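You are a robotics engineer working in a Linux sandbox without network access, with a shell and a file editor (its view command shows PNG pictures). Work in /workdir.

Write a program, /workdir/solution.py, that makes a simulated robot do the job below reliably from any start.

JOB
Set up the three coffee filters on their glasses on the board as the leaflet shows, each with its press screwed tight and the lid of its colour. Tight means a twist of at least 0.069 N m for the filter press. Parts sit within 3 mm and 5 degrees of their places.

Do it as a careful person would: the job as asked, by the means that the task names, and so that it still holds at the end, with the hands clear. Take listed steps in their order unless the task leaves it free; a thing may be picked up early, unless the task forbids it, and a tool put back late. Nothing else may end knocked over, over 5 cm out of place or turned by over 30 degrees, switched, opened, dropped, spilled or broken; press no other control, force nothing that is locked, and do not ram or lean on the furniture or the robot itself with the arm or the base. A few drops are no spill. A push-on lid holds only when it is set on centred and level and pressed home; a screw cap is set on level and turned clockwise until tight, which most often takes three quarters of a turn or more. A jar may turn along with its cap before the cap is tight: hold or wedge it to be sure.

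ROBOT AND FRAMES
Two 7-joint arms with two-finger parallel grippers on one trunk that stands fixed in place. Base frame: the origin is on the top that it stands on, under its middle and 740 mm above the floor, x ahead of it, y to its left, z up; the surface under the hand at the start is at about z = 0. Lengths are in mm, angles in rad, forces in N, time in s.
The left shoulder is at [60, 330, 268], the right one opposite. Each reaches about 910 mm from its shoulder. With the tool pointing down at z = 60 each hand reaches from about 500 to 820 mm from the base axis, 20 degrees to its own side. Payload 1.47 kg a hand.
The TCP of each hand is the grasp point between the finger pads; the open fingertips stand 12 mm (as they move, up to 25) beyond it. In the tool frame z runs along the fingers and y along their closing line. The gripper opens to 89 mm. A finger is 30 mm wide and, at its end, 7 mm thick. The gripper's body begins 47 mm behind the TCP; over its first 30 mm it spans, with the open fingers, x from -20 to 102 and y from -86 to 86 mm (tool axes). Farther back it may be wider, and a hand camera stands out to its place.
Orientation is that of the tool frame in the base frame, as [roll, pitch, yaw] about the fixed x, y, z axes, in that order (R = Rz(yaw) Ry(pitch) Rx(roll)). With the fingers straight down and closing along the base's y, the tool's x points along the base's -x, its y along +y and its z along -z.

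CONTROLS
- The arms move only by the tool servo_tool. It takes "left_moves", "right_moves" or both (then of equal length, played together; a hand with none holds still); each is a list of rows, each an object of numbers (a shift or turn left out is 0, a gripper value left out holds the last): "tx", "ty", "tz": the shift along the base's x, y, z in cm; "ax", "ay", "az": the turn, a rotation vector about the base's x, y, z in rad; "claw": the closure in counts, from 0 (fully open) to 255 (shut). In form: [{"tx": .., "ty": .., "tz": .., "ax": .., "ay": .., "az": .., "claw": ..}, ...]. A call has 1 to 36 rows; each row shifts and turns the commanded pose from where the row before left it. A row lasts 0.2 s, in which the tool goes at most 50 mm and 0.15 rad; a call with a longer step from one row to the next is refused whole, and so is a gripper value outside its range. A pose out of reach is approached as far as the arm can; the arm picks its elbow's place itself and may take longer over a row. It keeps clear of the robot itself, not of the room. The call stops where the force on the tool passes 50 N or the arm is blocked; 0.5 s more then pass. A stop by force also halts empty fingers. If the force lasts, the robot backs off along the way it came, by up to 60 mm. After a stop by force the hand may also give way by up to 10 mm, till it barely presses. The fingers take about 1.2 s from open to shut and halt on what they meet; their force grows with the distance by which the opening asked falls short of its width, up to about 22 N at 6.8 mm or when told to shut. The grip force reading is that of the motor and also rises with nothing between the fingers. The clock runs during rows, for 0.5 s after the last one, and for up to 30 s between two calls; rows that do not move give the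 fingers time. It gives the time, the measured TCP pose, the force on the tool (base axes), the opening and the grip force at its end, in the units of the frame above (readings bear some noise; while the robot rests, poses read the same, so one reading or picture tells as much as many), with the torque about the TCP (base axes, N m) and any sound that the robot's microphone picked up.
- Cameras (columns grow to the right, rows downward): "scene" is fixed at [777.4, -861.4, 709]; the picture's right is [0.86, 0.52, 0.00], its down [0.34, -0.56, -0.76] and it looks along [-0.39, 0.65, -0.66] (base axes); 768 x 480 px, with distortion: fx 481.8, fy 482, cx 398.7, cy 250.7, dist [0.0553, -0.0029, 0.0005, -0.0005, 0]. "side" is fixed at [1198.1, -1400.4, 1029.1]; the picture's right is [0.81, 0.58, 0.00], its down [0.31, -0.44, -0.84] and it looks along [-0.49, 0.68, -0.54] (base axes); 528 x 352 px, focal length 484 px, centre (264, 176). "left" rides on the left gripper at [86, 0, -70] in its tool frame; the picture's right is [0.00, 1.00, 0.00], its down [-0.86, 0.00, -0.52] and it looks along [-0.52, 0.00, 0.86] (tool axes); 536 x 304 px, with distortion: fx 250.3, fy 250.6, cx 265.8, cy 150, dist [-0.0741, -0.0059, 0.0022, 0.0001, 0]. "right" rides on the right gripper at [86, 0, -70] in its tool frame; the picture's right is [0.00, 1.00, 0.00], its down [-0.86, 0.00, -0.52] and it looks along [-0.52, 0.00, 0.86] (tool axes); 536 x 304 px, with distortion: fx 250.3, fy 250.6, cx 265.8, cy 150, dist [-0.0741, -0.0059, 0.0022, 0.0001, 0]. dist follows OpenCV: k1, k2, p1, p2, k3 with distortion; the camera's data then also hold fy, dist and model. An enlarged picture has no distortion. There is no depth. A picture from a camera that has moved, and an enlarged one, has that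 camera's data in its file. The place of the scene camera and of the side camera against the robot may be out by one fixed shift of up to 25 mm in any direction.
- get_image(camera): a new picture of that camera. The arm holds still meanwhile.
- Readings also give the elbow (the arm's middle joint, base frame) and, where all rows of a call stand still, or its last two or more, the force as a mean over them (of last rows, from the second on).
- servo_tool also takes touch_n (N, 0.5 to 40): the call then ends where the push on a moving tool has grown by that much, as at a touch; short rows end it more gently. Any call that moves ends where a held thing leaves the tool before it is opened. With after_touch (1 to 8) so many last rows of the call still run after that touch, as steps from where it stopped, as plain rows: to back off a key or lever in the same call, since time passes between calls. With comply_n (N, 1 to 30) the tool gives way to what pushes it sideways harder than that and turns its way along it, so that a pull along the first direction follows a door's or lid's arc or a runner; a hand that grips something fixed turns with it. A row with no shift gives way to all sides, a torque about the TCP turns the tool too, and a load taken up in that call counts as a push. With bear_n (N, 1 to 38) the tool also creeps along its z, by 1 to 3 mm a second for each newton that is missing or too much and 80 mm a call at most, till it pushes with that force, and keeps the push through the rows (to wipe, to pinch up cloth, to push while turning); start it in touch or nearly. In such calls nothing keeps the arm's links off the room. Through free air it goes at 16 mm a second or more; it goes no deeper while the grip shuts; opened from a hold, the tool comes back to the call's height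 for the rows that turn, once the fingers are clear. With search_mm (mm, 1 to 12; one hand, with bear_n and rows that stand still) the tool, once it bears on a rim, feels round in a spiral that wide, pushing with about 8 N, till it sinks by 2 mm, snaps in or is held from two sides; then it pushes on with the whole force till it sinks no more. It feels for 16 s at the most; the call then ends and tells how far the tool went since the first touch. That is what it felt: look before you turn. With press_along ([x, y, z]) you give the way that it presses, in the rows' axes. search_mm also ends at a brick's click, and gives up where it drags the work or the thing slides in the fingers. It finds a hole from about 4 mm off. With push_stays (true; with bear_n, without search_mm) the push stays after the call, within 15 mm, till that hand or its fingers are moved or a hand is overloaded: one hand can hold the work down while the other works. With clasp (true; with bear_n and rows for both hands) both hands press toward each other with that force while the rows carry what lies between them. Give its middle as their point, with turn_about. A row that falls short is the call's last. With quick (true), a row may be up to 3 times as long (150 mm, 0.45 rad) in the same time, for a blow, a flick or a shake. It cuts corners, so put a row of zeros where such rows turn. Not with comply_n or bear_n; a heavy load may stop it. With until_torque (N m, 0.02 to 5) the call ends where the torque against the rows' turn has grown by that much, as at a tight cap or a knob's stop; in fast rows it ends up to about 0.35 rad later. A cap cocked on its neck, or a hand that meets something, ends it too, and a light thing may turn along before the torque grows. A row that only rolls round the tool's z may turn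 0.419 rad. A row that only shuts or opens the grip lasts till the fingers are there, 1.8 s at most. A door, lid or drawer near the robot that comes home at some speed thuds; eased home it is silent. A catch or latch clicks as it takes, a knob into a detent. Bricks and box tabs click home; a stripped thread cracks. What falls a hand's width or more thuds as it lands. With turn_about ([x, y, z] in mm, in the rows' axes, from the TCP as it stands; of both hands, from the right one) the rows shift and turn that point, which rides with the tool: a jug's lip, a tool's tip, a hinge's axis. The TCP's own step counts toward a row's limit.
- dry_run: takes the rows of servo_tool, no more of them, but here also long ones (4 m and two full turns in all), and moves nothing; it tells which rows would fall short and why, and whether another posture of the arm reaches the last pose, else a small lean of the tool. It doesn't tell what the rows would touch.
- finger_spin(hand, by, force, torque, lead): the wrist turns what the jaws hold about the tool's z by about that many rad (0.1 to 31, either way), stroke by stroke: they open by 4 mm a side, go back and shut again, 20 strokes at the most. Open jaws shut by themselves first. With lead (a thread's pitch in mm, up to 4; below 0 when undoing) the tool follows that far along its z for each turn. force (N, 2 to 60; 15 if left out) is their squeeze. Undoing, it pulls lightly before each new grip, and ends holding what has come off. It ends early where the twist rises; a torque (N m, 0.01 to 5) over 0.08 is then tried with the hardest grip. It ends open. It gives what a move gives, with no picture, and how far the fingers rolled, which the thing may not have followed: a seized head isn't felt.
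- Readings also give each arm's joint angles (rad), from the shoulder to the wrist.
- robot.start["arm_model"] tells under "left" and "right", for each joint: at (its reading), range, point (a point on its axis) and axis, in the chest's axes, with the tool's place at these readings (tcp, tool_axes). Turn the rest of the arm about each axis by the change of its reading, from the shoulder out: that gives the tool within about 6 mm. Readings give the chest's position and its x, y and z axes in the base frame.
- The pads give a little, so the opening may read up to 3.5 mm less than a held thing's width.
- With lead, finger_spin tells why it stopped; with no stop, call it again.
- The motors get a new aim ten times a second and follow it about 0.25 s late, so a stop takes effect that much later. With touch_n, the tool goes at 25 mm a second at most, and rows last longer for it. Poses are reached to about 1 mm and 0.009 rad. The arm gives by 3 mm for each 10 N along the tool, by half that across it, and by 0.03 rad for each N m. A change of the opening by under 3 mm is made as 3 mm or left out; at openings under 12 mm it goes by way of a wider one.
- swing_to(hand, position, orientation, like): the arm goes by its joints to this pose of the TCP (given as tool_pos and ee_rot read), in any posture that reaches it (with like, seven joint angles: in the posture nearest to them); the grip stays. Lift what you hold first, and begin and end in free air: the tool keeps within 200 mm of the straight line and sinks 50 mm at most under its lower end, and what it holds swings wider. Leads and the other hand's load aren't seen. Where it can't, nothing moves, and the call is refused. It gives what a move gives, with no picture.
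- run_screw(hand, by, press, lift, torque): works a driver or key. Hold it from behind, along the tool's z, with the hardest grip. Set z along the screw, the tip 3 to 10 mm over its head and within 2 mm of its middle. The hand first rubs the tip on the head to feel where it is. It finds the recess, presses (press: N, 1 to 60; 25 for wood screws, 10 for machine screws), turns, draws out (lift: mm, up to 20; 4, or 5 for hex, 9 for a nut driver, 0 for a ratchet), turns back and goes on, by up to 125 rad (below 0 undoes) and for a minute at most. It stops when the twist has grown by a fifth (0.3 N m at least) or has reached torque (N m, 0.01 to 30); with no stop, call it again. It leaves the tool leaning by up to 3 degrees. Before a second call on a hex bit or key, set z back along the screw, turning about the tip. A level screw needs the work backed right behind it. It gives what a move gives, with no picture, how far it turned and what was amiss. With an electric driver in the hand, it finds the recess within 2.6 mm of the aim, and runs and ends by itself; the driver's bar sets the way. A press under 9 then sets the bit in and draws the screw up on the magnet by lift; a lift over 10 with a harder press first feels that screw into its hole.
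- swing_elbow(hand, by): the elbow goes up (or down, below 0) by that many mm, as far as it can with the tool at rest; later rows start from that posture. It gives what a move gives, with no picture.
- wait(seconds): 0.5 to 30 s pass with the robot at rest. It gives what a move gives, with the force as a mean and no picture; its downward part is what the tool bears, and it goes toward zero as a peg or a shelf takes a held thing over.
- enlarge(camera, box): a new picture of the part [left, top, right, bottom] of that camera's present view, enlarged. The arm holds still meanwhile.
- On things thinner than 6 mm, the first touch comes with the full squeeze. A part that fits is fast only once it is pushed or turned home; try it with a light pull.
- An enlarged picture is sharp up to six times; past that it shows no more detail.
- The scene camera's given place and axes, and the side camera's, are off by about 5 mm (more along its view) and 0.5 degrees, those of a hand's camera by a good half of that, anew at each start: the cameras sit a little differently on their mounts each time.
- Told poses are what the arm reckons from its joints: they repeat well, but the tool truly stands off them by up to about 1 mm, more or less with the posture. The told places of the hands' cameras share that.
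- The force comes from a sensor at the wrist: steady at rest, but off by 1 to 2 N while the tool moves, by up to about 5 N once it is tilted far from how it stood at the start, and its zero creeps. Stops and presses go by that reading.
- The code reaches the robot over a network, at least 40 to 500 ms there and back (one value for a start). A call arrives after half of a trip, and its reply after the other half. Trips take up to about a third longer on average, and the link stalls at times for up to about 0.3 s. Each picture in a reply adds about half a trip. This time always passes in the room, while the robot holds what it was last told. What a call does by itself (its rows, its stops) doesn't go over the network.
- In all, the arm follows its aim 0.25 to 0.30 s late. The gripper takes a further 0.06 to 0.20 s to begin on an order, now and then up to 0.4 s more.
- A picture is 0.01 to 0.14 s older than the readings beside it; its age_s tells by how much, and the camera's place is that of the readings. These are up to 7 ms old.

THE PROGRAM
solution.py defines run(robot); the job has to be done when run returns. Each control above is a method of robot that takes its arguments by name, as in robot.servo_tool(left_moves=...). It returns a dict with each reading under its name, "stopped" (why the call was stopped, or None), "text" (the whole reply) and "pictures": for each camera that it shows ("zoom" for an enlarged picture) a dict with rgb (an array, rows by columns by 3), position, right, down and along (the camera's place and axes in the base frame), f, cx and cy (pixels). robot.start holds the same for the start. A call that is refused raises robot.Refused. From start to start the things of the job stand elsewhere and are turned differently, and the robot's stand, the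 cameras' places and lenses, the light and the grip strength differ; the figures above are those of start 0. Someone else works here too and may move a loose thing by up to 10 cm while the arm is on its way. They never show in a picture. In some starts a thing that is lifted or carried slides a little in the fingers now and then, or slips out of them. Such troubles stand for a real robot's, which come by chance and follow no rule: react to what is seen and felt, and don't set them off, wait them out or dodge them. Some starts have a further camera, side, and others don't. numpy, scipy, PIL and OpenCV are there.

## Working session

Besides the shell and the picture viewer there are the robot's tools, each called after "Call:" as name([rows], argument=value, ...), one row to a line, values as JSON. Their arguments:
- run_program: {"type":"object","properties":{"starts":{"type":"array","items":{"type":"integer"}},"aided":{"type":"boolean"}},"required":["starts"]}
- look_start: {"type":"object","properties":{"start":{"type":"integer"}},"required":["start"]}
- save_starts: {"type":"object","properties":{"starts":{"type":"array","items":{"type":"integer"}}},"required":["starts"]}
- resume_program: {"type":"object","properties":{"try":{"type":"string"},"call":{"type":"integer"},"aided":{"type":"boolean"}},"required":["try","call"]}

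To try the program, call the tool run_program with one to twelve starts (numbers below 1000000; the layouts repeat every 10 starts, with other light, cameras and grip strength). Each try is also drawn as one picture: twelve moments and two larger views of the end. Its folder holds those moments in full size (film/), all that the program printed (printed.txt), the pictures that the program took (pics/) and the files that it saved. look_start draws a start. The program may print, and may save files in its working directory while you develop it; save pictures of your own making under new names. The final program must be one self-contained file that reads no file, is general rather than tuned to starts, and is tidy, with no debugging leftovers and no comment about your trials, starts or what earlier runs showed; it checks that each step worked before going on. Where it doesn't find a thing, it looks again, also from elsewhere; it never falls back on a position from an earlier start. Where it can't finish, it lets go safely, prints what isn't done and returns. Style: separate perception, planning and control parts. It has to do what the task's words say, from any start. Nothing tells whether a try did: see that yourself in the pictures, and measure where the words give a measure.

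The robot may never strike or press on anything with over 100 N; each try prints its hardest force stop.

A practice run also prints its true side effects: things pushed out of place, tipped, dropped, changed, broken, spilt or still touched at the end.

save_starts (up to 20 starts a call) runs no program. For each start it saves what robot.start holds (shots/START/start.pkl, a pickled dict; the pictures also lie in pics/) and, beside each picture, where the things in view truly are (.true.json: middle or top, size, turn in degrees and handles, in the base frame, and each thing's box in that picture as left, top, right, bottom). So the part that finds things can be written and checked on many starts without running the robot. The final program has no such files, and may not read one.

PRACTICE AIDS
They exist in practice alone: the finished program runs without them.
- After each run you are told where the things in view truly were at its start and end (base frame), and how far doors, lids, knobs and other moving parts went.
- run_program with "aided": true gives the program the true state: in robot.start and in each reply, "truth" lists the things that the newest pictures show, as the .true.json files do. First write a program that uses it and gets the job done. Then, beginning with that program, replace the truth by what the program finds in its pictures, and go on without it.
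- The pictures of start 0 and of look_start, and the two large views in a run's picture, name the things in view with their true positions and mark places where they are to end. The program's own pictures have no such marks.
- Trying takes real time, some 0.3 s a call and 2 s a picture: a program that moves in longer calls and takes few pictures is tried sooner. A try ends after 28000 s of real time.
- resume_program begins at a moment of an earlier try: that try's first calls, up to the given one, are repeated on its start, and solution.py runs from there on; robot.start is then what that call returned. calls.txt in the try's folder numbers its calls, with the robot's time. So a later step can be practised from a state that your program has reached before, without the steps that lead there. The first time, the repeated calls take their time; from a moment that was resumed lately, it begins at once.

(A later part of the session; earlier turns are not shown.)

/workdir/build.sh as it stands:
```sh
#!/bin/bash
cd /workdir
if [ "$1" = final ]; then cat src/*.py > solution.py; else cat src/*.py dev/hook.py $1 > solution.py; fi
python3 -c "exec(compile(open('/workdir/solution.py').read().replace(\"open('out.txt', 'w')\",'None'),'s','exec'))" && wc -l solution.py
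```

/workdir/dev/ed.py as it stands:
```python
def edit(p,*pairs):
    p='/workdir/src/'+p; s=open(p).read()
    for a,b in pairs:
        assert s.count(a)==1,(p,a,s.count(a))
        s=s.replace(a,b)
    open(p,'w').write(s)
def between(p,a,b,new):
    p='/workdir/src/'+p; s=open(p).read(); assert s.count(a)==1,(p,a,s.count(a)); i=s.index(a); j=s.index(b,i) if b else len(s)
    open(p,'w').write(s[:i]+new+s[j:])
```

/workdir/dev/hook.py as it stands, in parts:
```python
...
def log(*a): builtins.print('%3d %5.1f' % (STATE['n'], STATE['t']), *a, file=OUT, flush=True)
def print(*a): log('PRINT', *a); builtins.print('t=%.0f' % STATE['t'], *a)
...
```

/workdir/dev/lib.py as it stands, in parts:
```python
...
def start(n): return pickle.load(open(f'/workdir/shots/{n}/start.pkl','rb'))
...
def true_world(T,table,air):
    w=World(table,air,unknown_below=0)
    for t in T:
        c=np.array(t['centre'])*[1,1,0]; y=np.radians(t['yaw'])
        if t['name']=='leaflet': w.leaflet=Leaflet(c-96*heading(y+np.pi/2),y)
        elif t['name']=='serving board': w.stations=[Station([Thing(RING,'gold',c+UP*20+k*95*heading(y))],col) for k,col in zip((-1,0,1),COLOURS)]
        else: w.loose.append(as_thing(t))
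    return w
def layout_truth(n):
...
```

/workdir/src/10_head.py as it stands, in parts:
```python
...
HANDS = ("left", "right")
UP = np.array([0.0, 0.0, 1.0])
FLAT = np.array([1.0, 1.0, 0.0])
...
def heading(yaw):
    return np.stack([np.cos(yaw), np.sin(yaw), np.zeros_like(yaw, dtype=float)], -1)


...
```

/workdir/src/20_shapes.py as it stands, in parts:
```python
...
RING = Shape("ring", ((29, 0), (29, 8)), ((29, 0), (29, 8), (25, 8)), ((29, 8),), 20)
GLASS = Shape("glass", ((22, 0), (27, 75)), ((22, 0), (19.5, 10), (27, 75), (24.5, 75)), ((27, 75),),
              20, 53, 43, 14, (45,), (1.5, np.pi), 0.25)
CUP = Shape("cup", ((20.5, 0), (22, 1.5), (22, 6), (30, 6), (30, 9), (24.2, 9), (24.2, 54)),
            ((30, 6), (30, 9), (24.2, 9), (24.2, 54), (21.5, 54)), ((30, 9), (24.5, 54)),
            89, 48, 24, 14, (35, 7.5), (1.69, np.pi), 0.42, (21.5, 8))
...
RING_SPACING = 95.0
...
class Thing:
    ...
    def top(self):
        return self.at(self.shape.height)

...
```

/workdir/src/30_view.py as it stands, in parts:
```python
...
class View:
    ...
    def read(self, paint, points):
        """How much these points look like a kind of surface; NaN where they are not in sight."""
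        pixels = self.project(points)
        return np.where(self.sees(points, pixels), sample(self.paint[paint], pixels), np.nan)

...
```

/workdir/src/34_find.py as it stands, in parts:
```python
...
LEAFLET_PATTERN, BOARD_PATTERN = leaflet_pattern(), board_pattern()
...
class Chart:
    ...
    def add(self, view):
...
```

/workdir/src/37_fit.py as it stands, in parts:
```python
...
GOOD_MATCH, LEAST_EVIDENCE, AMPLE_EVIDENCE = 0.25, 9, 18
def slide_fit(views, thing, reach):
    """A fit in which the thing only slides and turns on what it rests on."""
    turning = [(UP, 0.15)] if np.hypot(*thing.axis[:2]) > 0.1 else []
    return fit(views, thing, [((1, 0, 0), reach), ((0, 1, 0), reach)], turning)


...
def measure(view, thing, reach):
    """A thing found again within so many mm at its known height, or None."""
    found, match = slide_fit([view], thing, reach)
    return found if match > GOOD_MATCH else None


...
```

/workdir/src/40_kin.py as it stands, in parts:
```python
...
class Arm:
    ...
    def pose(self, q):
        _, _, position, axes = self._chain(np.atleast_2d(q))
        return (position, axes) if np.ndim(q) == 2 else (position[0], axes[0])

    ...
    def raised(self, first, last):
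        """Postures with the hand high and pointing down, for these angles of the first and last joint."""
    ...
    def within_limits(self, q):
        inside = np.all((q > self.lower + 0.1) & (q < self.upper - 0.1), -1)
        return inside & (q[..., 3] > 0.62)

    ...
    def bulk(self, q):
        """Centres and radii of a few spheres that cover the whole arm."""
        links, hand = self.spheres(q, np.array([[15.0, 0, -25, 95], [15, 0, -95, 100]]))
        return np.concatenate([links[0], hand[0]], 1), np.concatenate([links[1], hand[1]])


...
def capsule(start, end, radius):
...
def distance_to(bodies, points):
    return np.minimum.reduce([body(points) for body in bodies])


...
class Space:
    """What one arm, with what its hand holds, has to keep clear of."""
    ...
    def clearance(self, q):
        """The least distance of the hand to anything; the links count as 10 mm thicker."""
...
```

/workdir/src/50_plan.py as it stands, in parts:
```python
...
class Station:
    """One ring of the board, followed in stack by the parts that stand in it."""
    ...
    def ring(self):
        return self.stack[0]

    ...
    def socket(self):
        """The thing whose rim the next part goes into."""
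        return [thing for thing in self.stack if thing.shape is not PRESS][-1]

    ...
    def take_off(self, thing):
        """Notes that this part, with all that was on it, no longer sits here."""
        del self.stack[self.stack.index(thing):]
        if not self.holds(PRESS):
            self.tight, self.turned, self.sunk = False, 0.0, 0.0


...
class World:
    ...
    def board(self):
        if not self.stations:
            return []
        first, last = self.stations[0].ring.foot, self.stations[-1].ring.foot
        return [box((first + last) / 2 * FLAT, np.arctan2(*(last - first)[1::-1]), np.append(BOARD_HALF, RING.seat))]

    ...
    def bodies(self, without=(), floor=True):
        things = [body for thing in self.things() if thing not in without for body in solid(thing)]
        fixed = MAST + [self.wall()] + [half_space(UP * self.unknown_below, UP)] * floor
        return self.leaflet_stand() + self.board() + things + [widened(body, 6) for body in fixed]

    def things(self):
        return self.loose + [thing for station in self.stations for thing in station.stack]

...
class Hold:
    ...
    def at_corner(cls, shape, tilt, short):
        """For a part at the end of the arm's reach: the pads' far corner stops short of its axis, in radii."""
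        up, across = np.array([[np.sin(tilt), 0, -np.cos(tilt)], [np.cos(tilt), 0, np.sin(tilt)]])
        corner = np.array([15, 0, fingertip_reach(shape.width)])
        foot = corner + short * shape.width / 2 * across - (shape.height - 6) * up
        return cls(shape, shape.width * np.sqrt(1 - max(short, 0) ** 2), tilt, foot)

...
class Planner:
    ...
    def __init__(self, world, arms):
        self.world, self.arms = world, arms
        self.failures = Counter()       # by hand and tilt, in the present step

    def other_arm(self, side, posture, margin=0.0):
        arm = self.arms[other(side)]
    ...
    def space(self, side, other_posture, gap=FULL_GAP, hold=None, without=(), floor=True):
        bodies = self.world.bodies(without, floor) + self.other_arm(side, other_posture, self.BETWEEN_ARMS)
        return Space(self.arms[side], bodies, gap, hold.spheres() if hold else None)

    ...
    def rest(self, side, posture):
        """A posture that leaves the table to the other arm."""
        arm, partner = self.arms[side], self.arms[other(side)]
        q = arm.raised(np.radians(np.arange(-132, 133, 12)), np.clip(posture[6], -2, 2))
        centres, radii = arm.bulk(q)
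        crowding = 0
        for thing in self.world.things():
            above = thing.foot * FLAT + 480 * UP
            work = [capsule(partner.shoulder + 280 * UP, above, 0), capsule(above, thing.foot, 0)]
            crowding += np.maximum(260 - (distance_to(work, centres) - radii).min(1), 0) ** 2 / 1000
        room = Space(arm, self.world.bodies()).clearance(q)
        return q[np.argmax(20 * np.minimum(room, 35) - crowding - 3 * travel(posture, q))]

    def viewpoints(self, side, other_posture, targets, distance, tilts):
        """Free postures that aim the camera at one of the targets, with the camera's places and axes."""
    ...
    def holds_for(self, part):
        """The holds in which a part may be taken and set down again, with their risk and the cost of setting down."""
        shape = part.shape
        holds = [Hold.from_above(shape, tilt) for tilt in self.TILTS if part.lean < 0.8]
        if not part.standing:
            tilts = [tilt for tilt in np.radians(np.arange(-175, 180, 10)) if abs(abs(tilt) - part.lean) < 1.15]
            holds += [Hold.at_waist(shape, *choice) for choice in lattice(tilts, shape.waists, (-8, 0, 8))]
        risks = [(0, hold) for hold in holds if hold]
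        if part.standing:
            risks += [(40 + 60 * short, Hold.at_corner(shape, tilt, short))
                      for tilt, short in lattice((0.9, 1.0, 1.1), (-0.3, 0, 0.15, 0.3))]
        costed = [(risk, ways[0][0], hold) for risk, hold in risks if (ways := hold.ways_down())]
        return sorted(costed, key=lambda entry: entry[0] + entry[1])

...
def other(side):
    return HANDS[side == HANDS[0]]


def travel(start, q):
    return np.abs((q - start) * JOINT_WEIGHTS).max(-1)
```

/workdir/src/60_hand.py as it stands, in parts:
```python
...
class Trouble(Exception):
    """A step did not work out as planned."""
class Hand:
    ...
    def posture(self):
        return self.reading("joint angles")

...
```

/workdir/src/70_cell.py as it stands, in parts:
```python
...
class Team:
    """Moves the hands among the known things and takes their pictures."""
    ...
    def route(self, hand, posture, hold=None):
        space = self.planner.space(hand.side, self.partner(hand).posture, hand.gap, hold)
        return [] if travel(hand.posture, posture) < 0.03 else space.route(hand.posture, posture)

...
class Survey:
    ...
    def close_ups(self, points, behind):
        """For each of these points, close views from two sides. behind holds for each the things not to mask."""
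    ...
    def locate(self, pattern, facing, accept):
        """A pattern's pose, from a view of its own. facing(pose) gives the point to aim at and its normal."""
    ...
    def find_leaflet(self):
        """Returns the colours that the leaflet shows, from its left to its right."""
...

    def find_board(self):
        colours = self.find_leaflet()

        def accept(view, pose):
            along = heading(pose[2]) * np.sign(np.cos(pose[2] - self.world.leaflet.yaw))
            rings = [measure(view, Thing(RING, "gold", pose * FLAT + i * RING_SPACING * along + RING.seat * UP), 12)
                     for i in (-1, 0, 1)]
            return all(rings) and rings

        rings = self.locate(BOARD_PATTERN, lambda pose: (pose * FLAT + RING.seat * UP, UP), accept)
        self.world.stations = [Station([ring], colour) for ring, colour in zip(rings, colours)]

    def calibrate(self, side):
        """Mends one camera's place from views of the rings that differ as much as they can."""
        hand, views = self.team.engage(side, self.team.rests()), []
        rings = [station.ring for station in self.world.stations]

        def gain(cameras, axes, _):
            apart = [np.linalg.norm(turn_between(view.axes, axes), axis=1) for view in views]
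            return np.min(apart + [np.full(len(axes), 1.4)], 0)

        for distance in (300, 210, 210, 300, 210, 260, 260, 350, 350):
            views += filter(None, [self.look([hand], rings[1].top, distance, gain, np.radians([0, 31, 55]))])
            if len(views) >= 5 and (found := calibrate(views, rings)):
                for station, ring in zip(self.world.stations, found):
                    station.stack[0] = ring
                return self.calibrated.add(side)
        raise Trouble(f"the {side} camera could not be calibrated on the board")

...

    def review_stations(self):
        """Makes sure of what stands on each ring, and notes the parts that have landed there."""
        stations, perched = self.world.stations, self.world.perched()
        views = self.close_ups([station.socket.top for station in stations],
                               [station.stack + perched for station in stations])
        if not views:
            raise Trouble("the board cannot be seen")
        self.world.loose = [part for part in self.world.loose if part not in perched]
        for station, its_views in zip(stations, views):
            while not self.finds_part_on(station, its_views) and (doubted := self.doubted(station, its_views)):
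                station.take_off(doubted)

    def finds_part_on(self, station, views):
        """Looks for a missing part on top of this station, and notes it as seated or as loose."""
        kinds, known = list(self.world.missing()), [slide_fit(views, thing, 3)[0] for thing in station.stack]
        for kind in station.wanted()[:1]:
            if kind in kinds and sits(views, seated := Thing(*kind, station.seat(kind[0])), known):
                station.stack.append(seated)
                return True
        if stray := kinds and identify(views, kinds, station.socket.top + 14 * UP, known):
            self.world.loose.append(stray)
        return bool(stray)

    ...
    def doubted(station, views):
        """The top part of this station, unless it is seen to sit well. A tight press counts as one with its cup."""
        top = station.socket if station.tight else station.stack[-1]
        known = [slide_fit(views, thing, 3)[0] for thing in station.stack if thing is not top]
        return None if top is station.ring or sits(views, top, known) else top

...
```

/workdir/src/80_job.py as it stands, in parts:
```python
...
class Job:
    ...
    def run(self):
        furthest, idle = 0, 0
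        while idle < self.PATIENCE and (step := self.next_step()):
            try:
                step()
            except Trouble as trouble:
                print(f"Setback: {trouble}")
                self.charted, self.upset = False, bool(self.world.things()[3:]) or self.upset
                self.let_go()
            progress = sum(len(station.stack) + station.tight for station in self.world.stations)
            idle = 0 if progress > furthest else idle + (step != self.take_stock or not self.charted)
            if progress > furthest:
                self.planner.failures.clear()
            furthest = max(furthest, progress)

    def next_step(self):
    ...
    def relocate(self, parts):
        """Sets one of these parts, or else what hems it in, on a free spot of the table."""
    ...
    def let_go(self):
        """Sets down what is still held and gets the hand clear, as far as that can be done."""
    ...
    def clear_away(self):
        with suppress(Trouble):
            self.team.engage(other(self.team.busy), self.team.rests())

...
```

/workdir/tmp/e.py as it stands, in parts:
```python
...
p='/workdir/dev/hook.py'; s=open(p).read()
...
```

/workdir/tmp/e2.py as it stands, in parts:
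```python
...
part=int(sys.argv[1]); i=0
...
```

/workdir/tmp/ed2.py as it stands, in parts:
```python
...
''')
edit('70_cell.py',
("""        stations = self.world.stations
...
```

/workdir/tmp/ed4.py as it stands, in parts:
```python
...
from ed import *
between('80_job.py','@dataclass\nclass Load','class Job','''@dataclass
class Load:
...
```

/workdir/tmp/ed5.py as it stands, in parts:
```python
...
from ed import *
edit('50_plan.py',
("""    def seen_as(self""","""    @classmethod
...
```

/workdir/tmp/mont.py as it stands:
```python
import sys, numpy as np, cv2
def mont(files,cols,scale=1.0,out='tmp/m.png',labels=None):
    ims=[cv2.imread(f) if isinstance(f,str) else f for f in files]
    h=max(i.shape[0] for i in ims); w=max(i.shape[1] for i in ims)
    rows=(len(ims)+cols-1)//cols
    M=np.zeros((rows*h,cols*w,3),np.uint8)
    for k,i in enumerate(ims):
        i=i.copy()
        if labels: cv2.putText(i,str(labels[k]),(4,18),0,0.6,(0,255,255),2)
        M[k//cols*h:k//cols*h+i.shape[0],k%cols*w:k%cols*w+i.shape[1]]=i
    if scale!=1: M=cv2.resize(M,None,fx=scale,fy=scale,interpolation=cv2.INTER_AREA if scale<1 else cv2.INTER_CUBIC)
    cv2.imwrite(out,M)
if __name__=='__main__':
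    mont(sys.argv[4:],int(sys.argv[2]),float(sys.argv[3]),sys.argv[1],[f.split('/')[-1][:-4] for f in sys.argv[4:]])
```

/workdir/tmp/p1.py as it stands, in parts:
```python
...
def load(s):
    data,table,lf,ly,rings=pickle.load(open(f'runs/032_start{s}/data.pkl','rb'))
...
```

```bash
cd /workdir && cat > tmp/s43.py <<'EOF'
exec(open('dev/lib.py').read())
st=start(43); LOG,_=pickle.load(open('runs/037_start43/log.pkl','rb'))
class R: start=st
team=Team(R); w=team.world; P=team.planner
tw=true_world(layout_truth(3),w.table,w.open_air); w.leaflet=tw.leaflet; w.stations=tw.stations; w.unknown_below=85
print(w.table.round())
for n in (12,15,21):
    team.hands['left'].readings.update(LOG[n][3]); L=team.hands['left']; Rr=team.hands['right']
    sp=P.space('left',Rr.posture); print('call',n,L.posture,'clear',sp.clearance(L.posture[None]),L.arm.within_limits(L.posture), L.arm.upper)
    for dist in (300,210):
        q,c,a=P.viewpoints('left',Rr.posture,w.stations[1].ring.top[None],dist,np.radians([0,31,55]))
        print(dist,len(q))
        o=np.argsort(0.08*travel(L.posture,q)+0.1*np.abs(q[:,2]))[:3]
        for i in o:
            t=time.time(); r=sp.route(L.posture,q[i]); print('  ',q[i],sp.clearance(q[i][None]),r and len(r),'%.1fs'%(time.time()-t))
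EOF
python3 tmp/s43.py
```

```text
[[1090.  280.    0.]
 [1040.  420.    0.]
 [ 990.  440.    0.]
 [ 340.  440.    0.]
 [ 250.  430.    0.]
 [ 120.  410.    0.]
 [-180.  160.    0.]
 [-190.  150.    0.]
 [-200.  130.    0.]
 [-210.  100.    0.]
 [-210. -370.    0.]
 [-200. -400.    0.]
 [ 700. -470.    0.]
 [ 960. -470.    0.]
 [1090. -460.    0.]]
call 12 [ 1.64 -0.97 -0.87  1.9  -0.73  1.9  -2.37] clear [140.57] True [3.05 2.06 3.05 3.16 3.05 3.11 3.05]
300 7
   [ 0.18  0.99  0.    0.83  0.64  2.05 -2.35] [56.79] None 7.1s
   [ 0.07  0.74  0.7   1.16 -0.1   1.8  -2.42] [43.7] None 6.8s
   [-0.15  0.49  0.7   1.57  0.16  1.47 -2.13] [34.9] None 6.7s
210 3
   [ 0.04  0.81  0.7   1.34 -0.15  1.59 -2.43] [26.24] None 6.5s
   [-0.16  0.59  0.7   1.7   0.09  1.27 -2.15] [26.24] None 6.8s
   [ 0.24  0.92  0.7   1.1  -0.38  1.8  -2.79] [26.24] None 6.2s
call 15 [ 1.75 -0.94 -1.29  2.93  0.68 -0.39 -1.58] clear [36.1] True [3.05 2.06 3.05 3.16 3.05 3.11 3.05]
300 7
   [ 0.18  0.99  0.    0.83  0.64  2.05 -2.35] [56.79] None 6.5s
   [ 0.07  0.74  0.7   1.16 -0.1   1.8  -2.42] [43.7] None 6.1s
   [ 0.31  0.89  0.7   0.86 -0.36  2.04 -2.81] [32.88] None 6.1s
210 3
   [ 0.04  0.81  0.7   1.34 -0.15  1.59 -2.43] [26.24] None 6.3s
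   [ 0.24  0.92  0.7   1.1  -0.38  1.8  -2.79] [26.24] None 6.2s
   [-0.16  0.59  0.7   1.7   0.09  1.27 -2.15] [26.24] None 6.1s
call 21 [ 1.28 -0.84 -0.85  2.97  0.78 -0.06 -1.49] clear [13.55] True [3.05 2.06 3.05 3.16 3.05 3.11 3.05]
300 7
   [ 0.18  0.99  0.    0.83  0.64  2.05 -2.35] [56.79] None 6.0s
   [-0.15  0.49  0.7   1.57  0.16  1.47 -2.13] [34.9] None 6.1s
   [ 0.07  0.74  0.7   1.16 -0.1   1.8  -2.42] [43.7] None 5.9s
210 3
   [-0.16  0.59  0.7   1.7   0.09  1.27 -2.15] [26.24] None 6.0s
   [ 0.04  0.81  0.7   1.34 -0.15  1.59 -2.43] [26.24] None 5.9s
   [ 0.24  0.92  0.7   1.1  -0.38  1.8  -2.79] [26.24] None 5.9s
```

```bash
cd /workdir && cat > tmp/s43b.py <<'EOF'
exec(open('dev/lib.py').read())
for n in (43,3,13):
    st=start(n)
    class R: start=st
    team=Team(R); w=team.world; P=team.planner
    tw=true_world(layout_truth(3),w.table,w.open_air); w.leaflet=tw.leaflet; w.stations=tw.stations; w.unknown_below=85
    side='right'; posture=team.hands[side].posture
    arm, partner = P.arms[side], P.arms[other(side)]
    q = arm.raised(np.radians(np.arange(-132, 133, 12)), np.clip(posture[6], -2, 2))
    centres, radii = arm.bulk(q); crowding=0
    for thing in w.things():
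        above = thing.foot * FLAT + 480 * UP
        work = [capsule(partner.shoulder + 280 * UP, above, 0), capsule(above, thing.foot, 0)]
        crowding += np.maximum(260 - (distance_to(work, centres) - radii).min(1), 0) ** 2 / 1000
    room = Space(arm, w.bodies()).clearance(q)
    m=20 * np.minimum(room, 35) - crowding - 3 * travel(posture, q)
    print(n, w.table[:,1].min(), w.open_air[:,1].min())
    for i in np.argsort(-m)[:10]:
        v=len(P.viewpoints('left',q[i],w.stations[1].ring.top[None],260,np.radians([0,31,55]))[0])
        print('  %.0f'%np.degrees(q[i,0]),arm.pose(q[i])[0].round(),'room %.0f crowd %.0f m %.0f'%(room[i],crowding[i],m[i]),'views',v)
EOF
python3 tmp/s43b.py
```

```text
43 -470.0 -419.5918344784402
  96 [ 11. 137. 400.] room 30 crowd 78 m 522 views 7
  24 [ 489. -139.  400.] room 30 crowd 106 m 490 views 32
  12 [ 520. -232.  400.] room 26 crowd 30 m 486 views 60
  84 [109. 137. 400.] room 30 crowd 151 m 450 views 2
  36 [440. -54. 400.] room 30 crowd 203 m 395 views 11
  72 [205. 117. 400.] room 30 crowd 221 m 380 views 1
  60 [295.  77. 400.] room 30 crowd 271 m 331 views 1
  48 [375.  19. 400.] room 30 crowd 279 m 321 views 6
  0 [ 530. -330.  400.] room 15 crowd 1 m 295 views 82
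  0 [ 410. -330.  460.] room 5 crowd 0 m 97 views 77
3 -460.0 -419.8291499524924
  0 [ 410. -330.  460.] room 36 crowd 0 m 697 views 77
  0 [ 530. -330.  400.] room 39 crowd 1 m 696 views 82
  12 [ 519. -232.  400.] room 55 crowd 30 m 668 views 60
  0 [ 410. -330.  330.] room 31 crowd 0 m 619 views 76
  96 [ 11. 137. 400.] room 51 crowd 78 m 618 views 7
  24 [ 489. -139.  400.] room 63 crowd 106 m 593 views 32
  84 [109. 137. 400.] room 63 crowd 150 m 546 views 2
  0 [ 330. -330.  480.] room 27 crowd 0 m 529 views 79
  12 [ 402. -257.  460.] room 26 crowd 14 m 511 views 67
  36 [440. -54. 400.] room 63 crowd 203 m 496 views 11
13 -450.0 -419.8316216053365
  12 [ 520. -232.  400.] room 45 crowd 30 m 668 views 61
  96 [ 11. 137. 400.] room 51 crowd 78 m 618 views 7
  24 [ 490. -139.  400.] room 54 crowd 106 m 593 views 32
  0 [ 530. -330.  400.] room 29 crowd 1 m 577 views 82
  0 [ 410. -330.  460.] room 29 crowd 0 m 574 views 77
  84 [109. 137. 400.] room 54 crowd 151 m 546 views 2
  0 [ 410. -330.  330.] room 26 crowd 0 m 512 views 76
  36 [440. -54. 400.] room 54 crowd 203 m 496 views 11
  72 [205. 117. 400.] room 54 crowd 221 m 476 views 1
  0 [ 330. -330.  480.] room 23 crowd 0 m 452 views 79
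```

```bash
cd /workdir && cat dev/ed.py && python3 - <<'EOF'
exec(open('dev/ed.py').read())
edit('50_plan.py', '''            crowding += np.maximum(260 - (distance_to(work, centres) - radii).min(1), 0) ** 2 / 1000
        room = Space(arm, self.world.bodies()).clearance(q)
        return q[np.argmax(20 * np.minimum(room, 35) - crowding - 3 * travel(posture, q))]
''', '''            apart = (distance_to(work, centres) - radii).min(1)
            crowding += np.maximum(260 - apart, 0) ** 2 / 1000 + 0.5 * np.maximum(160 - apart, 0)
        room = Space(arm, self.world.bodies()).clearance(q)
        chance = 60 * self.stalled * np.random.default_rng(self.stalled).random(len(q))
        merit = 60 * np.minimum(room, 14) + 6 * np.minimum(room, 35) - crowding - 3 * travel(posture, q)
        return q[np.argmax(merit + chance)]
''')
edit('50_plan.py', '''        """A posture that leaves the table to the other arm."""''', '''        """A posture that leaves the table to the other arm. While the job stalls, the choice is varied."""''')
edit('50_plan.py', '''        self.failures = Counter()       # by hand and tilt, in the present step
''', '''        self.failures = Counter()       # by hand and tilt, in the present step
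        self.stalled = 0                # for how many steps the job has been stalling
''')
edit('80_job.py', '''            if progress > furthest:
                self.planner.failures.clear()
            furthest = max(furthest, progress)
''', '''            if progress > furthest:
                self.planner.failures.clear()
            furthest = max(furthest, progress)
''')
EOF
python3 tmp/s43b.py >/dev/null
```

```text
def edit(p,*pairs):
    p='/workdir/src/'+p; s=open(p).read()
    for a,b in pairs:
        assert s.count(a)==1,(p,a,s.count(a))
        s=s.replace(a,b)
    open(p,'w').write(s)
def between(p,a,b,new):
    p='/workdir/src/'+p; s=open(p).read(); assert s.count(a)==1,(p,a,s.count(a)); i=s.index(a); j=s.index(b,i) if b else len(s)
    open(p,'w').write(s[:i]+new+s[j:])Traceback (most recent call last):
  File "<stdin>", line 2, in <module>
  File "<string>", line 3, in edit
ValueError: too many values to unpack (expected 2)
```

```bash
cd /workdir && python3 - <<'EOF'
exec(open('dev/ed.py').read())
edit('50_plan.py', ('''            crowding += np.maximum(260 - (distance_to(work, centres) - radii).min(1), 0) ** 2 / 1000
        room = Space(arm, self.world.bodies()).clearance(q)
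        return q[np.argmax(20 * np.minimum(room, 35) - crowding - 3 * travel(posture, q))]
''', '''            apart = (distance_to(work, centres) - radii).min(1)
            crowding += np.maximum(260 - apart, 0) ** 2 / 1000 + 0.5 * np.maximum(160 - apart, 0)
        room = Space(arm, self.world.bodies()).clearance(q)
        merit = 100 * np.minimum(room, 14) + 6 * np.minimum(room, 35) - crowding - 3 * travel(posture, q)
        return q[np.argmax(merit + 80 * max(self.setbacks - 1, 0) * np.random.default_rng(self.setbacks).random(len(q)))]
'''),
('''        """A posture that leaves the table to the other arm."""''', '''        """A posture that leaves the table to the other arm. After repeated setbacks the choice is varied."""'''),
('''        self.failures = Counter()       # by hand and tilt, in the present step
''', '''        self.failures = Counter()       # by hand and tilt, since the job last got further
        self.setbacks = 0               # of any kind, since then
'''))
edit('80_job.py', ('''                self.let_go()
            progress''', '''                self.let_go()
                self.planner.setbacks += 1
                if self.planner.setbacks > 1:
                    self.clear_away()
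            progress'''),
('''                self.planner.failures.clear()
''', '''                self.planner.failures, self.planner.setbacks = Counter(), 0
'''))
EOF
cat > tmp/s43c.py <<'EOF'
exec(open('dev/lib.py').read())
for n in [43]+list(range(20)):
    st=start(n)
    class R: start=st
    team=Team(R); w=team.world; P=team.planner
    tw=true_world(layout_truth(n),w.table,w.open_air); w.leaflet=tw.leaflet; w.stations=tw.stations; o=''
    for loose,ub in (([],85),(tw.loose,0)):
      w.loose=loose; w.unknown_below=ub
      for side in HANDS:
        q=P.rest(side,team.hands[side].posture); arm=P.arms[side]
        v=len(P.viewpoints(other(side),q,w.stations[1].ring.top[None],260,np.radians([0,31,55]))[0])
        o+=' | %4.0f room %3.0f v %3d'%(np.degrees(q[0]),Space(arm,w.bodies()).clearance(q[None])[0],v)
    print('%2d'%n,o)
EOF
python3 tmp/s43c.py
```

```text
43  |  132 room  35 v  75 |   12 room  26 v  60 |  -24 room 261 v  72 |    0 room  15 v  82
 0  |   24 room 103 v  67 |  -60 room 145 v  50 |  -12 room  40 v  70 |  -84 room 261 v  50
 1  |  -12 room 261 v  80 |    0 room  72 v  77 |  -12 room 225 v  77 |  -12 room  42 v  86
 2  |    0 room 194 v  67 |  -12 room  49 v  78 |    0 room 194 v  67 |    0 room  88 v  72
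 3  |  132 room  35 v  81 |    0 room  36 v  77 |  -24 room 261 v  78 |    0 room  36 v  77
 4  |  132 room  35 v  82 |    0 room  89 v  82 |  -12 room 261 v  81 |  -12 room  63 v  85
 5  |    0 room 194 v  64 |  -12 room  35 v  78 |  -24 room 175 v  69 |  -12 room  35 v  78
 6  |  -60 room 145 v  22 |   36 room 110 v  49 |  -96 room 261 v  22 |   12 room  34 v  58
 7  |  -48 room 202 v  54 |   12 room  80 v  73 |  -84 room 261 v  54 |  132 room  35 v  73
 8  |  -48 room 119 v  55 |   24 room  91 v  69 |  -96 room 261 v  55 |    0 room  65 v  78
 9  |   12 room 197 v  73 | -108 room 261 v  62 |  132 room  35 v  76 | -120 room 261 v  62
10  |   24 room  86 v  67 |  -60 room 145 v  50 |  132 room  35 v  70 |  -84 room 261 v  50
11  |  -12 room 261 v  80 |    0 room  68 v  77 |  -12 room 225 v  77 |  -12 room  42 v  86
12  |  132 room  35 v  74 |  -12 room  42 v  78 |    0 room 194 v  67 |    0 room  84 v  72
13  |  132 room  35 v  81 |    0 room  29 v  82 |  -24 room 261 v  78 |    0 room  29 v  77
14  |  -12 room 261 v  81 |    0 room  49 v  77 |  -12 room 261 v  81 |  -12 room  53 v  85
15  |    0 room 194 v  68 |  -12 room  47 v  78 |  -24 room 175 v  73 |  -12 room  47 v  78
16  |  -60 room 145 v  22 |   36 room 103 v  49 |  -96 room 261 v  22 |   24 room  53 v  58
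17  |  -48 room 201 v  54 |   24 room  70 v  67 |  -84 room 261 v  54 |   12 room  54 v  73
18  |  -48 room 119 v  55 |   24 room 113 v  69 |  -84 room 261 v  55 |    0 room  92 v  78
19  |   12 room 208 v  73 |  -84 room 261 v  62 |  132 room  35 v  76 |  -96 room 261 v  62
```

```bash
cd /workdir && cat > dev/x_corner.py <<'EOF'


# ---- practice harness: parts are moved in corner holds ----
_holds = Planner.holds_for
_transfer = Job.transfer
DONE = set()
def transfer(self, shape, stations):
    if (shape, len(stations)) not in DONE:
        DONE.add((shape, len(stations)))
        short = SHORT[len(stations) - 1]
        def holds_for(planner, part):
            r = [e for e in _holds(planner, part) if abs(e[0] - (40 + 60 * short)) < 0.1] if part.standing else _holds(planner, part)
            log('CORNER', part, short, len(r)); return r
        Planner.holds_for = holds_for
        parts = sorted((p for p in self.world.loose if p.shape is shape), key=lambda p: -min(np.linalg.norm(p.foot - h.arm.shoulder) for h in self.team.hands.values()))
        try: return self.relocate(parts)
        finally: Planner.holds_for = _holds
    return _transfer(self, shape, stations)
Job.transfer = transfer
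SHORT = (-0.3, 0.0, 0.15)
EOF
./build.sh dev/x_corner.py
```

```text
2459 solution.py
```

Call:
run_program(starts=[43], aided=true)

```text
start 43: the program ran to its end; ended at 1291 s after 943 calls; force stops 0; side effects: none; picture: runs/039_start43/film.png
truly, at the start (base frame, mm): serving board middle [454.0, 25.0, 14.0], turned 174.0 degrees; small glass middle [606.0, -102.0, 38.0], turned 174.0 degrees; red filter cup middle [219.0, -132.0, 27.0], turned -170.0 degrees; red filter lid middle [763.0, 179.0, 21.0], turned 153.0 degrees; small glass middle [712.0, -56.0, 38.0], turned -165.0 degrees; gold filter cup middle [97.0, -76.0, 27.0], turned -175.0 degrees; gold filter lid middle [703.0, 47.0, 21.0], turned 157.0 degrees; small glass middle [857.0, -19.0, 38.0], turned -166.0 degrees; blue filter cup middle [346.0, -146.0, 27.0], turned -180.0 degrees; blue filter lid middle [833.0, 76.0, 21.0], turned -170.0 degrees; filter press middle [237.0, -26.0, 23.0], turned 168.0 degrees; filter press middle [245.0, 68.0, 23.0], turned -163.0 degrees; filter press middle [25.0, 133.0, 23.0], turned 173.0 degrees; leaflet middle [500.0, -335.0, 133.0], turned -180.0 degrees
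truly, at the end (base frame, mm): serving board middle [454.0, 25.0, 14.0], turned 174.0 degrees; small glass middle [360.0, 33.0, 58.0], turned 142.0 degrees; red filter cup middle [550.0, 15.0, 116.0], turned -69.0 degrees; red filter lid middle [550.0, 15.0, 158.0], turned 70.0 degrees; small glass middle [549.0, 15.0, 58.0], turned -156.0 degrees; gold filter cup middle [454.0, 24.0, 116.0], turned 178.0 degrees; gold filter lid middle [454.0, 24.0, 158.0], turned 145.0 degrees; small glass middle [454.0, 24.0, 58.0], turned 91.0 degrees; blue filter cup middle [360.0, 33.0, 116.0], turned -120.0 degrees; blue filter lid middle [360.0, 33.0, 158.0], turned 38.0 degrees; filter press middle [550.0, 15.0, 134.0], turned 110.0 degrees; filter press middle [454.0, 24.0, 134.0], turned -97.0 degrees; filter press middle [360.0, 33.0, 134.0], turned -147.0 degrees; leaflet middle [500.0, -335.0, 133.0], turned -180.0 degrees
t=515 Setback: the press is not between the fingers as it should be
t=1005 Setback: the blue lid is not between the fingers as it should be
t=1097 Setback: the blue lid is not between the fingers as it should be
t=1189 Setback: the blue lid is not between the fingers as it should be
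t=1291 The three filters are set up.
```

```bash
cd /workdir && grep -E "CORNER|PRINT|took|IDENT" runs/038_start43/out.txt | cut -c1-170
```

```text
grep: runs/038_start43/out.txt: No such file or directory
```

```bash
cd /workdir && ls runs | tail -4; grep -E "CORNER|PRINT|took|IDENT" runs/039_start43/out.txt | cut -c1-170
```

```text
037_start40
037_start41
037_start43
039_start43
 58  79.6 CORNER glass 0.15 3
 74  97.7 took glass left tilt 52 merit 16
 90 116.5 IDENT ['pale glass'] [590.  190.   37.5] 0 -> glass lean 0 brg 0 at [591.2 189.6  37.5] m 0.44 ev 26 err [-0.8 -0.4 -0.5] tilt 0
105 135.1 took glass right tilt 0 merit 21
115 146.7 CORNER glass 0.0 3
131 168.8 took glass left tilt 52 merit 15
147 187.8 IDENT ['pale glass'] [ 470.  -110.    37.5] 0 -> glass lean 0 brg 0 at [ 471.6 -109.6   37.5] m 0.53 ev 41 err [-1.4 -1.6 -0.5] tilt 0
162 205.0 took glass left tilt 0 merit 22
172 218.6 CORNER glass -0.3 3
188 237.7 took glass left tilt 52 merit 16
204 258.7 IDENT ['pale glass'] [470.  220.   37.5] 0 -> glass lean 0 brg 0 at [471.  220.8  37.5] m 0.45 ev 31 err [ 0.  -1.2 -0.5] tilt 0
219 275.1 took glass left tilt 0 merit 22
229 287.5 CORNER blue cup 0.15 3
244 304.8 took blue cup left tilt 52 merit 16
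260 324.0 IDENT ['blue cup'] [590. 190.  27.] 0 -> blue cup lean 0 brg 0 at [590.6 189.5  27. ] m 0.72 ev 74 err [-1.4 -0.5  0. ] tilt 0
275 343.7 took red cup left tilt 0 merit 21
285 356.0 CORNER blue cup 0.0 3
301 374.5 took blue cup left tilt 52 merit 16
317 394.5 IDENT ['blue cup'] [590. 190.  27.] 0 -> blue cup lean 0 brg 0 at [590.9 189.8  27. ] m 0.74 ev 64 err [-1.1 -1.2  0. ] tilt 0
333 415.0 took gold cup left tilt 0 merit 18
343 428.1 CORNER blue cup -0.3 3
359 446.3 took blue cup left tilt 52 merit 16
375 466.8 IDENT ['blue cup'] [590. 190.  27.] 0 -> blue cup lean 0 brg 0 at [590.7 189.8  27. ] m 0.72 ev 67 err [-1.3 -1.2  0. ] tilt 0
390 483.7 took blue cup left tilt 0 merit 22
401 496.3 CORNER press 0.15 3
414 515.3 PRINT Setback: the press is not between the fingers as it should be
428 530.3 IDENT ['pale press'] [548.9  12.8 157. ] None -> None
428 530.3 IDENT ['pale press'] [451.6  23.  157. ] None -> None
428 530.3 IDENT ['pale press'] [359.6  31.9 157. ] None -> None
442 564.0 IDENT ['pale glass', 'pale press'] [234. -18.  23.] 0 -> press lean 0 brg 0 at [235.1 -21.4  23. ] m 0.56 ev 22 err [ 1.1 -0.4  0. ] tilt 0
464 593.9 took press left tilt 0 merit 21
522 682.2 CORNER press 0.0 3
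539 701.1 took press left tilt 52 merit 14
556 726.7 IDENT ['pale press'] [470. 220.  23.] 0 -> press lean 0 brg 0 at [470.4 219.5  23. ] m 0.53 ev 17 err [-0.6 -0.5  0. ] tilt 0
571 747.6 took press left tilt 0 merit 22
629 837.8 CORNER press -0.3 3
645 858.1 took press left tilt 52 merit 12
661 877.9 IDENT ['pale press'] [590. 190.  23.] 0 -> press lean 0 brg 0 at [590.4 189.6  23. ] m 0.52 ev 16 err [-0.6 -1.4  0. ] tilt 0
676 898.0 took press left tilt 0 merit 22
735 990.0 CORNER blue lid 0.15 3
748 1005.2 PRINT Setback: the blue lid is not between the fingers as it should be
762 1020.6 IDENT ['blue lid'] [548.4  12.8 157. ] None -> None
762 1020.6 IDENT ['blue lid'] [452.3  23.7 157. ] None -> None
762 1020.6 IDENT ['blue lid'] [360.1  33.1 157. ] None -> None
777 1055.3 IDENT ['blue cup', 'blue lid'] [834.   70.   20.5] 0 -> blue lid lean 0 brg 0 at [835.1  72.3  20.5] m 0.75 ev 47 err [-1.9 -1.7 -0.5] tilt 0
792 1072.3 took red lid left tilt 15 merit 20
802 1084.0 CORNER blue lid 0.0 3
814 1097.0 PRINT Setback: the blue lid is not between the fingers as it should be
827 1113.6 IDENT ['blue lid'] [548.9  14.  192. ] None -> None
827 1113.6 IDENT ['blue lid'] [452.3  23.7 157. ] None -> None
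827 1113.6 IDENT ['blue lid'] [360.1  33.1 157. ] None -> None
838 1144.7 IDENT ['blue cup', 'blue lid'] [838.   70.   20.5] 0 -> blue lid lean 0 brg 0 at [840.8  69.   20.5] m 0.77 ev 48 err [-2.2 -2.  -0.5] tilt 0
853 1162.8 took gold lid left tilt 0 merit 21
864 1175.4 CORNER blue lid -0.3 3
877 1189.4 PRINT Setback: the blue lid is not between the fingers as it should be
890 1205.0 IDENT ['blue lid'] [548.9  14.  192. ] None -> None
890 1205.0 IDENT ['blue lid'] [454.2  23.1 192. ] None -> None
890 1205.0 IDENT ['blue lid'] [360.1  33.1 157. ] None -> None
904 1241.5 IDENT ['blue cup', 'blue lid'] [842.   62.   20.5] 0 -> blue lid lean 0 brg 0 at [845.1  60.2  20.5] m 0.76 ev 47 err [-1.9 -1.8 -0.5] tilt 0
919 1259.1 took blue lid left tilt 30 merit 18
943 1290.7 PRINT The three filters are set up.
```

```bash
cd /workdir && grep -B4 "not between" runs/039_start43/out.txt | cut -c1-150; python3 - <<'EOF'
exec(open('dev/ed.py').read())
edit('50_plan.py', ('''        foot = corner + short * shape.width / 2 * across - (shape.height - 6) * up
''','''        foot = corner + short * shape.width / 2 * across - max(shape.height - 12, shape.lowest_grip) * up
'''),('(-0.3, 0, 0.15, 0.3))]','(-0.6, -0.3, 0, 0.15))]'))
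EOF
sed -i 's/if (shape, len(stations)) not in DONE:/if (shape, len(stations)) not in DONE and (shape in (LID, PRESS) or len(stations) == 3):/; s/abs(e\[0\] - (40 + 60 \* short)) < 0.1/abs(e[0] - (40 + 60 * short)) < 0.1/' dev/x_corner.py; ./build.sh dev/x_corner.py
```

```text
411 512.4    r servo  [267.7 -58.8  54. ] F [ 0.3  0.2 -0.1] Tz -0.04 gap 35.5  
412 513.8    r servo {'touch_n': 5} [259.4 -49.1  43.6] F [0.2 0.4 0.1] Tz -0.02 gap 35.5  
413 513.8 fit  press moved [0.1 0.4 0. ] tilt 0.0 match 0.61 err [1.8 0.2 0. ] tilt 0
414 515.3    r servo  [259.2 -49.   43.4] F [0.2 0.2 0.1] Tz -0.04 gap 0.0  
414 515.3 PRINT Setback: the press is not between the fingers as it should be
--
745 1002.1    l servo  [787.8  93.9  52.5] F [ 2.1  1.4 -2. ] Tz -0.27 gap 32.9  
746 1003.7    l servo {'touch_n': 5} [803.1  87.   38.6] F [ 1.9  1.2 -2.4] Tz -0.23 gap 32.9  
747 1003.7 fit  blue lid moved [0.3 0.3 0. ] tilt 0.0 match 0.62 err [-1.9 -0.9 -0.5] tilt 0
748 1005.2    l servo  [803.   87.1  38.2] F [ 1.8  1.3 -2. ] Tz -0.23 gap 0.0  
748 1005.2 PRINT Setback: the blue lid is not between the fingers as it should be
--
811 1093.8    l servo  [791.7  91.5  52.9] F [ 1.9  1.2 -1.9] Tz -0.23 gap 33.1  
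812 1095.4    l servo {'touch_n': 5} [809.   84.   39.6] F [ 1.9  1.  -2.1] Tz -0.23 gap 33.1  
813 1095.4 fit  blue lid moved [0.1 0.2 0. ] tilt 0.0 match 0.64 err [-1.8 -1.6 -0.5] tilt 0
814 1097.0    l servo  [808.8  83.8  39.3] F [ 2.   1.1 -2. ] Tz -0.23 gap 0.0  
814 1097.0 PRINT Setback: the blue lid is not between the fingers as it should be
--
874 1186.3    l servo  [817.3 108.9  54.2] F [ 1.3  0.3 -2.8] Tz -0.14 gap 33.1  
875 1187.9    l servo {'touch_n': 5} [827.1  92.3  38.1] F [ 0.6  0.8 -1.6] Tz -0.09 gap 33.1  
876 1187.9 fit  blue lid moved [ 0.1 -0.1  0. ] tilt 0.0 match 0.68 err [-1.1 -0.9 -0.5] tilt 0
877 1189.4    l servo  [826.9  92.   37.9] F [ 1.2  0.3 -2.5] Tz -0.13 gap 0.0  
877 1189.4 PRINT Setback: the blue lid is not between the fingers as it should be
2459 solution.py
```

Call:
run_program(starts=[44], aided=true)

```text
start 44: the program ran to its end; ended at 1381 s after 939 calls; force stops 0; side effects: none; picture: runs/040_start44/film.png
truly, at the start (base frame, mm): serving board middle [382.0, 43.0, 14.0], turned -175.0 degrees; small glass middle [607.0, -169.0, 38.0], turned 163.0 degrees; red filter cup middle [137.0, -159.0, 27.0], turned -177.0 degrees; red filter lid middle [735.0, 99.0, 21.0], turned 164.0 degrees; small glass middle [698.0, -180.0, 38.0], turned -168.0 degrees; gold filter cup middle [26.0, -129.0, 27.0], turned 162.0 degrees; gold filter lid middle [625.0, -11.0, 21.0], turned -164.0 degrees; small glass middle [726.0, -85.0, 38.0], turned -167.0 degrees; blue filter cup middle [285.0, -92.0, 27.0], turned -171.0 degrees; blue filter lid middle [751.0, -2.0, 21.0], turned -155.0 degrees; filter press middle [165.0, 1.0, 23.0], turned -161.0 degrees; filter press middle [83.0, -27.0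, 23.0], turned 170.0 degrees; filter press middle [70.0, 126.0, 23.0], turned -163.0 degrees; leaflet middle [387.0, -338.0, 133.0], turned -174.0 degrees
truly, at the end (base frame, mm): serving board middle [382.0, 43.0, 14.0], turned -175.0 degrees; small glass middle [383.0, 42.0, 58.0], turned -91.0 degrees; red filter cup middle [477.0, 49.0, 116.0], turned -47.0 degrees; red filter lid middle [477.0, 49.0, 158.0], turned -94.0 degrees; small glass middle [477.0, 50.0, 58.0], turned -158.0 degrees; gold filter cup middle [383.0, 41.0, 116.0], turned -117.0 degrees; gold filter lid middle [382.0, 40.0, 158.0], turned -68.0 degrees; small glass middle [288.0, 33.0, 58.0], turned -153.0 degrees; blue filter cup middle [287.0, 33.0, 116.0], turned -146.0 degrees; blue filter lid middle [288.0, 32.0, 158.0], turned 73.0 degrees; filter press middle [287.0, 33.0, 134.0], turned 55.0 degrees; filter press middle [383.0, 41.0, 134.0], turned -118.0 degrees; filter press middle [477.0, 49.0, 134.0], turned 102.0 degrees; leaflet middle [387.0, -338.0, 133.0], turned -174.0 degrees
t=348 Setback: the left hand did not arrive: stopped in row 4 (left hand): the held thing left the tool; the commanded pose is now the measured one
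t=466 Setback: the left arm was stopped: stopped (left hand): the held thing left the tool; the commanded pose is now the measured one
t=665 Setback: the left hand did not arrive: stopped in row 3 (left hand): the held thing left the tool; the commanded pose is now the measured one
t=1020 Setback: the blue lid is not between the fingers as it should be
t=1093 Setback: the left hand did not arrive: stopped in row 4 (left hand): the held thing left the tool; the commanded pose is now the measured one
t=1197 Setback: the blue lid is not between the fingers as it should be
t=1381 The three filters are set up.
```

```bash
cd /workdir && grep -E "CORNER|PRINT|took" runs/040_start44/out.txt | cut -c1-120; grep -B3 "held thing left the tool; the commanded pose is now the measured one$" runs/040_start44/out.txt | grep -v PRINT| cut -c1-130 | head -20; ls runs/040_start44/pics | sed -n '1,400p' | grep -c zoom
```

```text
 54  81.0 CORNER glass 0.15 3
 69  99.3 took glass left tilt 52 merit 16
101 143.7 took glass right tilt 0 merit 21
127 174.6 took glass right tilt 0 merit 22
153 207.4 took glass right tilt 0 merit 22
164 221.1 CORNER blue cup 0.15 3
180 241.2 took blue cup left tilt 52 merit 15
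212 283.0 took red cup left tilt 15 merit 19
237 316.0 took gold cup left tilt 15 merit 17
264 348.0 PRINT Setback: the left hand did not arrive: stopped in row 4 (left hand): the held thing left the tool; the c
318 430.1 took blue cup left tilt 15 merit 20
329 445.0 CORNER press 0.15 3
343 461.2 took press left tilt 52 merit 13
346 465.9 PRINT Setback: the left arm was stopped: stopped (left hand): the held thing left the tool; the commanded pose
390 547.4 took press left tilt 15 merit 18
447 636.5 CORNER press 0.0 132
462 655.8 took press left tilt 85 merit 3
467 665.2 PRINT Setback: the left hand did not arrive: stopped in row 3 (left hand): the held thing left the tool; the c
518 766.7 took press left tilt 62 merit 3
574 857.8 CORNER press -0.3 132
587 875.3 took press left tilt -45 merit 15
617 913.9 took press left tilt 0 merit 22
675 1006.5 CORNER blue lid 0.15 3
687 1019.8 PRINT Setback: the blue lid is not between the fingers as it should be
735 1092.6 PRINT Setback: the left hand did not arrive: stopped in row 4 (left hand): the held thing left the tool; the 
782 1169.6 took gold lid right tilt 0 merit 21
793 1182.3 CORNER blue lid 0.0 3
805 1197.0 PRINT Setback: the blue lid is not between the fingers as it should be
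856 1271.4 took blue lid left tilt 15 merit 20
867 1285.7 CORNER red lid -0.3 72
883 1309.4 took red lid left tilt -65 merit 7
915 1350.3 took red lid left tilt 0 merit 21
939 1380.7 PRINT The three filters are set up.
262 344.6 held cup [-0.8 -0.   0.3] 0.6 m 0.64 err [-1.1 -0.7 -0.3] tilt 0
263 346.4    l servo  [590.  218.4  58.4] F [ 0.3  0.  -0.2] Tz 0.00 gap 47.5  
264 348.0    l servo  [589.8 218.4 129.2] F [ 0.   0.3 -0.1] Tz 0.00 gap 31.9 stopped in row 4 (left hand): the held thing left th
--
344 462.9    l swing  [231.5   0.9 209.9] F [ 0.2  0.3 -0.3] Tz 0.04 gap 17.3  
345 464.6    l swing  [458.3  95.5 279.3] F [-0.4 -0.3 -0.1] Tz -0.01 gap 17.3  
346 465.9    l swing  [535.  147.5 209.2] F [ 0.4  2.7 -1.1] Tz 0.13 gap 0.0 stopped (left hand): the held thing left the tool; th
--
464 661.5    l swing  [364.  -47.8 229.6] F [-0.3  0.2 -0.4] Tz -0.04 gap 37.9  
465 662.8    l swing  [ 420.5 -116.5  118.9] F [-0.1  0.8 -0.1] Tz -0.09 gap 37.9  
467 665.2    l servo  [ 420.4 -116.9   63.8] F [0.1 0.6 0.4] Tz -0.06 gap 24.7 stopped in row 3 (left hand): the held thing left t
--
733 1089.6 held lid [-0.5  0.   0.6] 0.7 m 0.83 err [-0.2 -0.  -1.2] tilt 0
734 1091.2    l servo  [734.4  99.4  71.5] F [0.5 0.6 0.1] Tz -0.01 gap 15.1  
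735 1092.6    l servo  [735.   99.6 123.9] F [ 0.3 -0.1  0.2] Tz -0.02 gap 0.0 stopped in row 4 (left hand): the held thing left t
274
```

```bash
cd /workdir && python3 - <<'EOF'
exec(open('dev/ed.py').read())
edit('50_plan.py', ('''        if part.standing:
            risks += [(40''','''        if part.standing and shape in (GLASS, CUP):
            risks += [(40'''),
('''        """For a part at the end of the arm's reach: the pads' far corner stops short of its axis, in radii."""''',
 '''        """For a wide part at the end of the arm's reach: the pads' far corner stops short of its axis, in radii."""'''),
('''        foot = corner + short * shape.width / 2 * across - max(shape.height - 12, shape.lowest_grip) * up
''','''        foot = corner + short * shape.width / 2 * across - (shape.height - 10) * up
'''),('(-0.6, -0.3, 0, 0.15))]','(-0.3, 0, 0.15))]'))
between('70_cell.py','    def find_board(self):','    def calibrate(self, side):','''    def find_row(self, tops):
        """These three things, the topmost of each station, where they now are on the board."""
        def accept(view, pose):
            along = RING_SPACING * heading(pose[2]) * np.sign(np.cos(pose[2] - self.world.leaflet.yaw))
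            found = [measure(view, replace(top, foot=pose * FLAT + i * along + top.foot * UP), 12)
                     for i, top in zip((-1, 0, 1), tops)]
            return all(found) and found

        return self.locate(BOARD_PATTERN, lambda pose: (pose * FLAT + RING.seat * UP, UP), accept)

    def find_board(self):
        colours = self.find_leaflet()
        rings = self.find_row([Thing(RING, "gold", RING.seat * UP)] * 3)
        self.world.stations = [Station([ring], colour) for ring, colour in zip(rings, colours)]

    def follow_board(self):
        """Finds a board that has been moved, with all that stands on it."""
        tops, below = [station.stack[-1] for station in self.world.stations], self.world.unknown_below
        self.world.unknown_below = max(below, *(top.top[2] + 10 for top in tops))
        for station, top, found in zip(self.world.stations, tops, self.find_row(tops)):
            station.stack = [replace(thing, foot=thing.foot + found.foot - top.foot) for thing in station.stack]
        self.world.unknown_below = below

''')
between('70_cell.py','    def review_stations(self):','    def finds_part_on(','''    def station_views(self):
        stations = self.world.stations
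        views = self.close_ups([station.socket.top for station in stations],
                               [station.stack + self.world.perched() for station in stations])
        if not views:
            raise Trouble("the board cannot be seen")
        return views

    def review_stations(self):
        """Makes sure of what stands on each ring, and notes the parts that have landed there."""
        stations, perched, views = self.world.stations, self.world.perched(), self.station_views()
        if sum(slide_fit(its_views, station.socket, 5)[1] > GOOD_MATCH
               for station, its_views in zip(stations, views)) < 2:
            self.follow_board()
            views = self.station_views()
        self.world.loose = [part for part in self.world.loose if part not in perched]
        for station, its_views in zip(stations, views):
            while not self.finds_part_on(station, its_views) and (doubted := self.doubted(station, its_views)):
                station.take_off(doubted)

''')
EOF
awk 'length>120{print FILENAME": "FNR": "length}' src/*.py; grep -h "SITS" runs/03[5-9]*/out.txt runs/040*/out.txt | awk '{for(i=1;i<=NF;i++) if($i=="m") print $4,$5,$(i+1)}' | sed 's/red \|gold \|blue //; s/True//' | sort | awk '{k=$1; if(!(k in mn)||$NF<mn[k])mn[k]=$NF; n[k]++} END{for(k in mn)print k,n[k],mn[k]}'
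```

```text
src/34_find.py: 189: 121
src/37_fit.py: 168: 121
src/40_kin.py: 292: 126
src/40_kin.py: 310: 123
src/50_plan.py: 252: 127
src/50_plan.py: 289: 121
src/70_cell.py: 309: 121
press 12 0.16
lid 54 0.30
glass 54 0.28
cup 48 0.17
```

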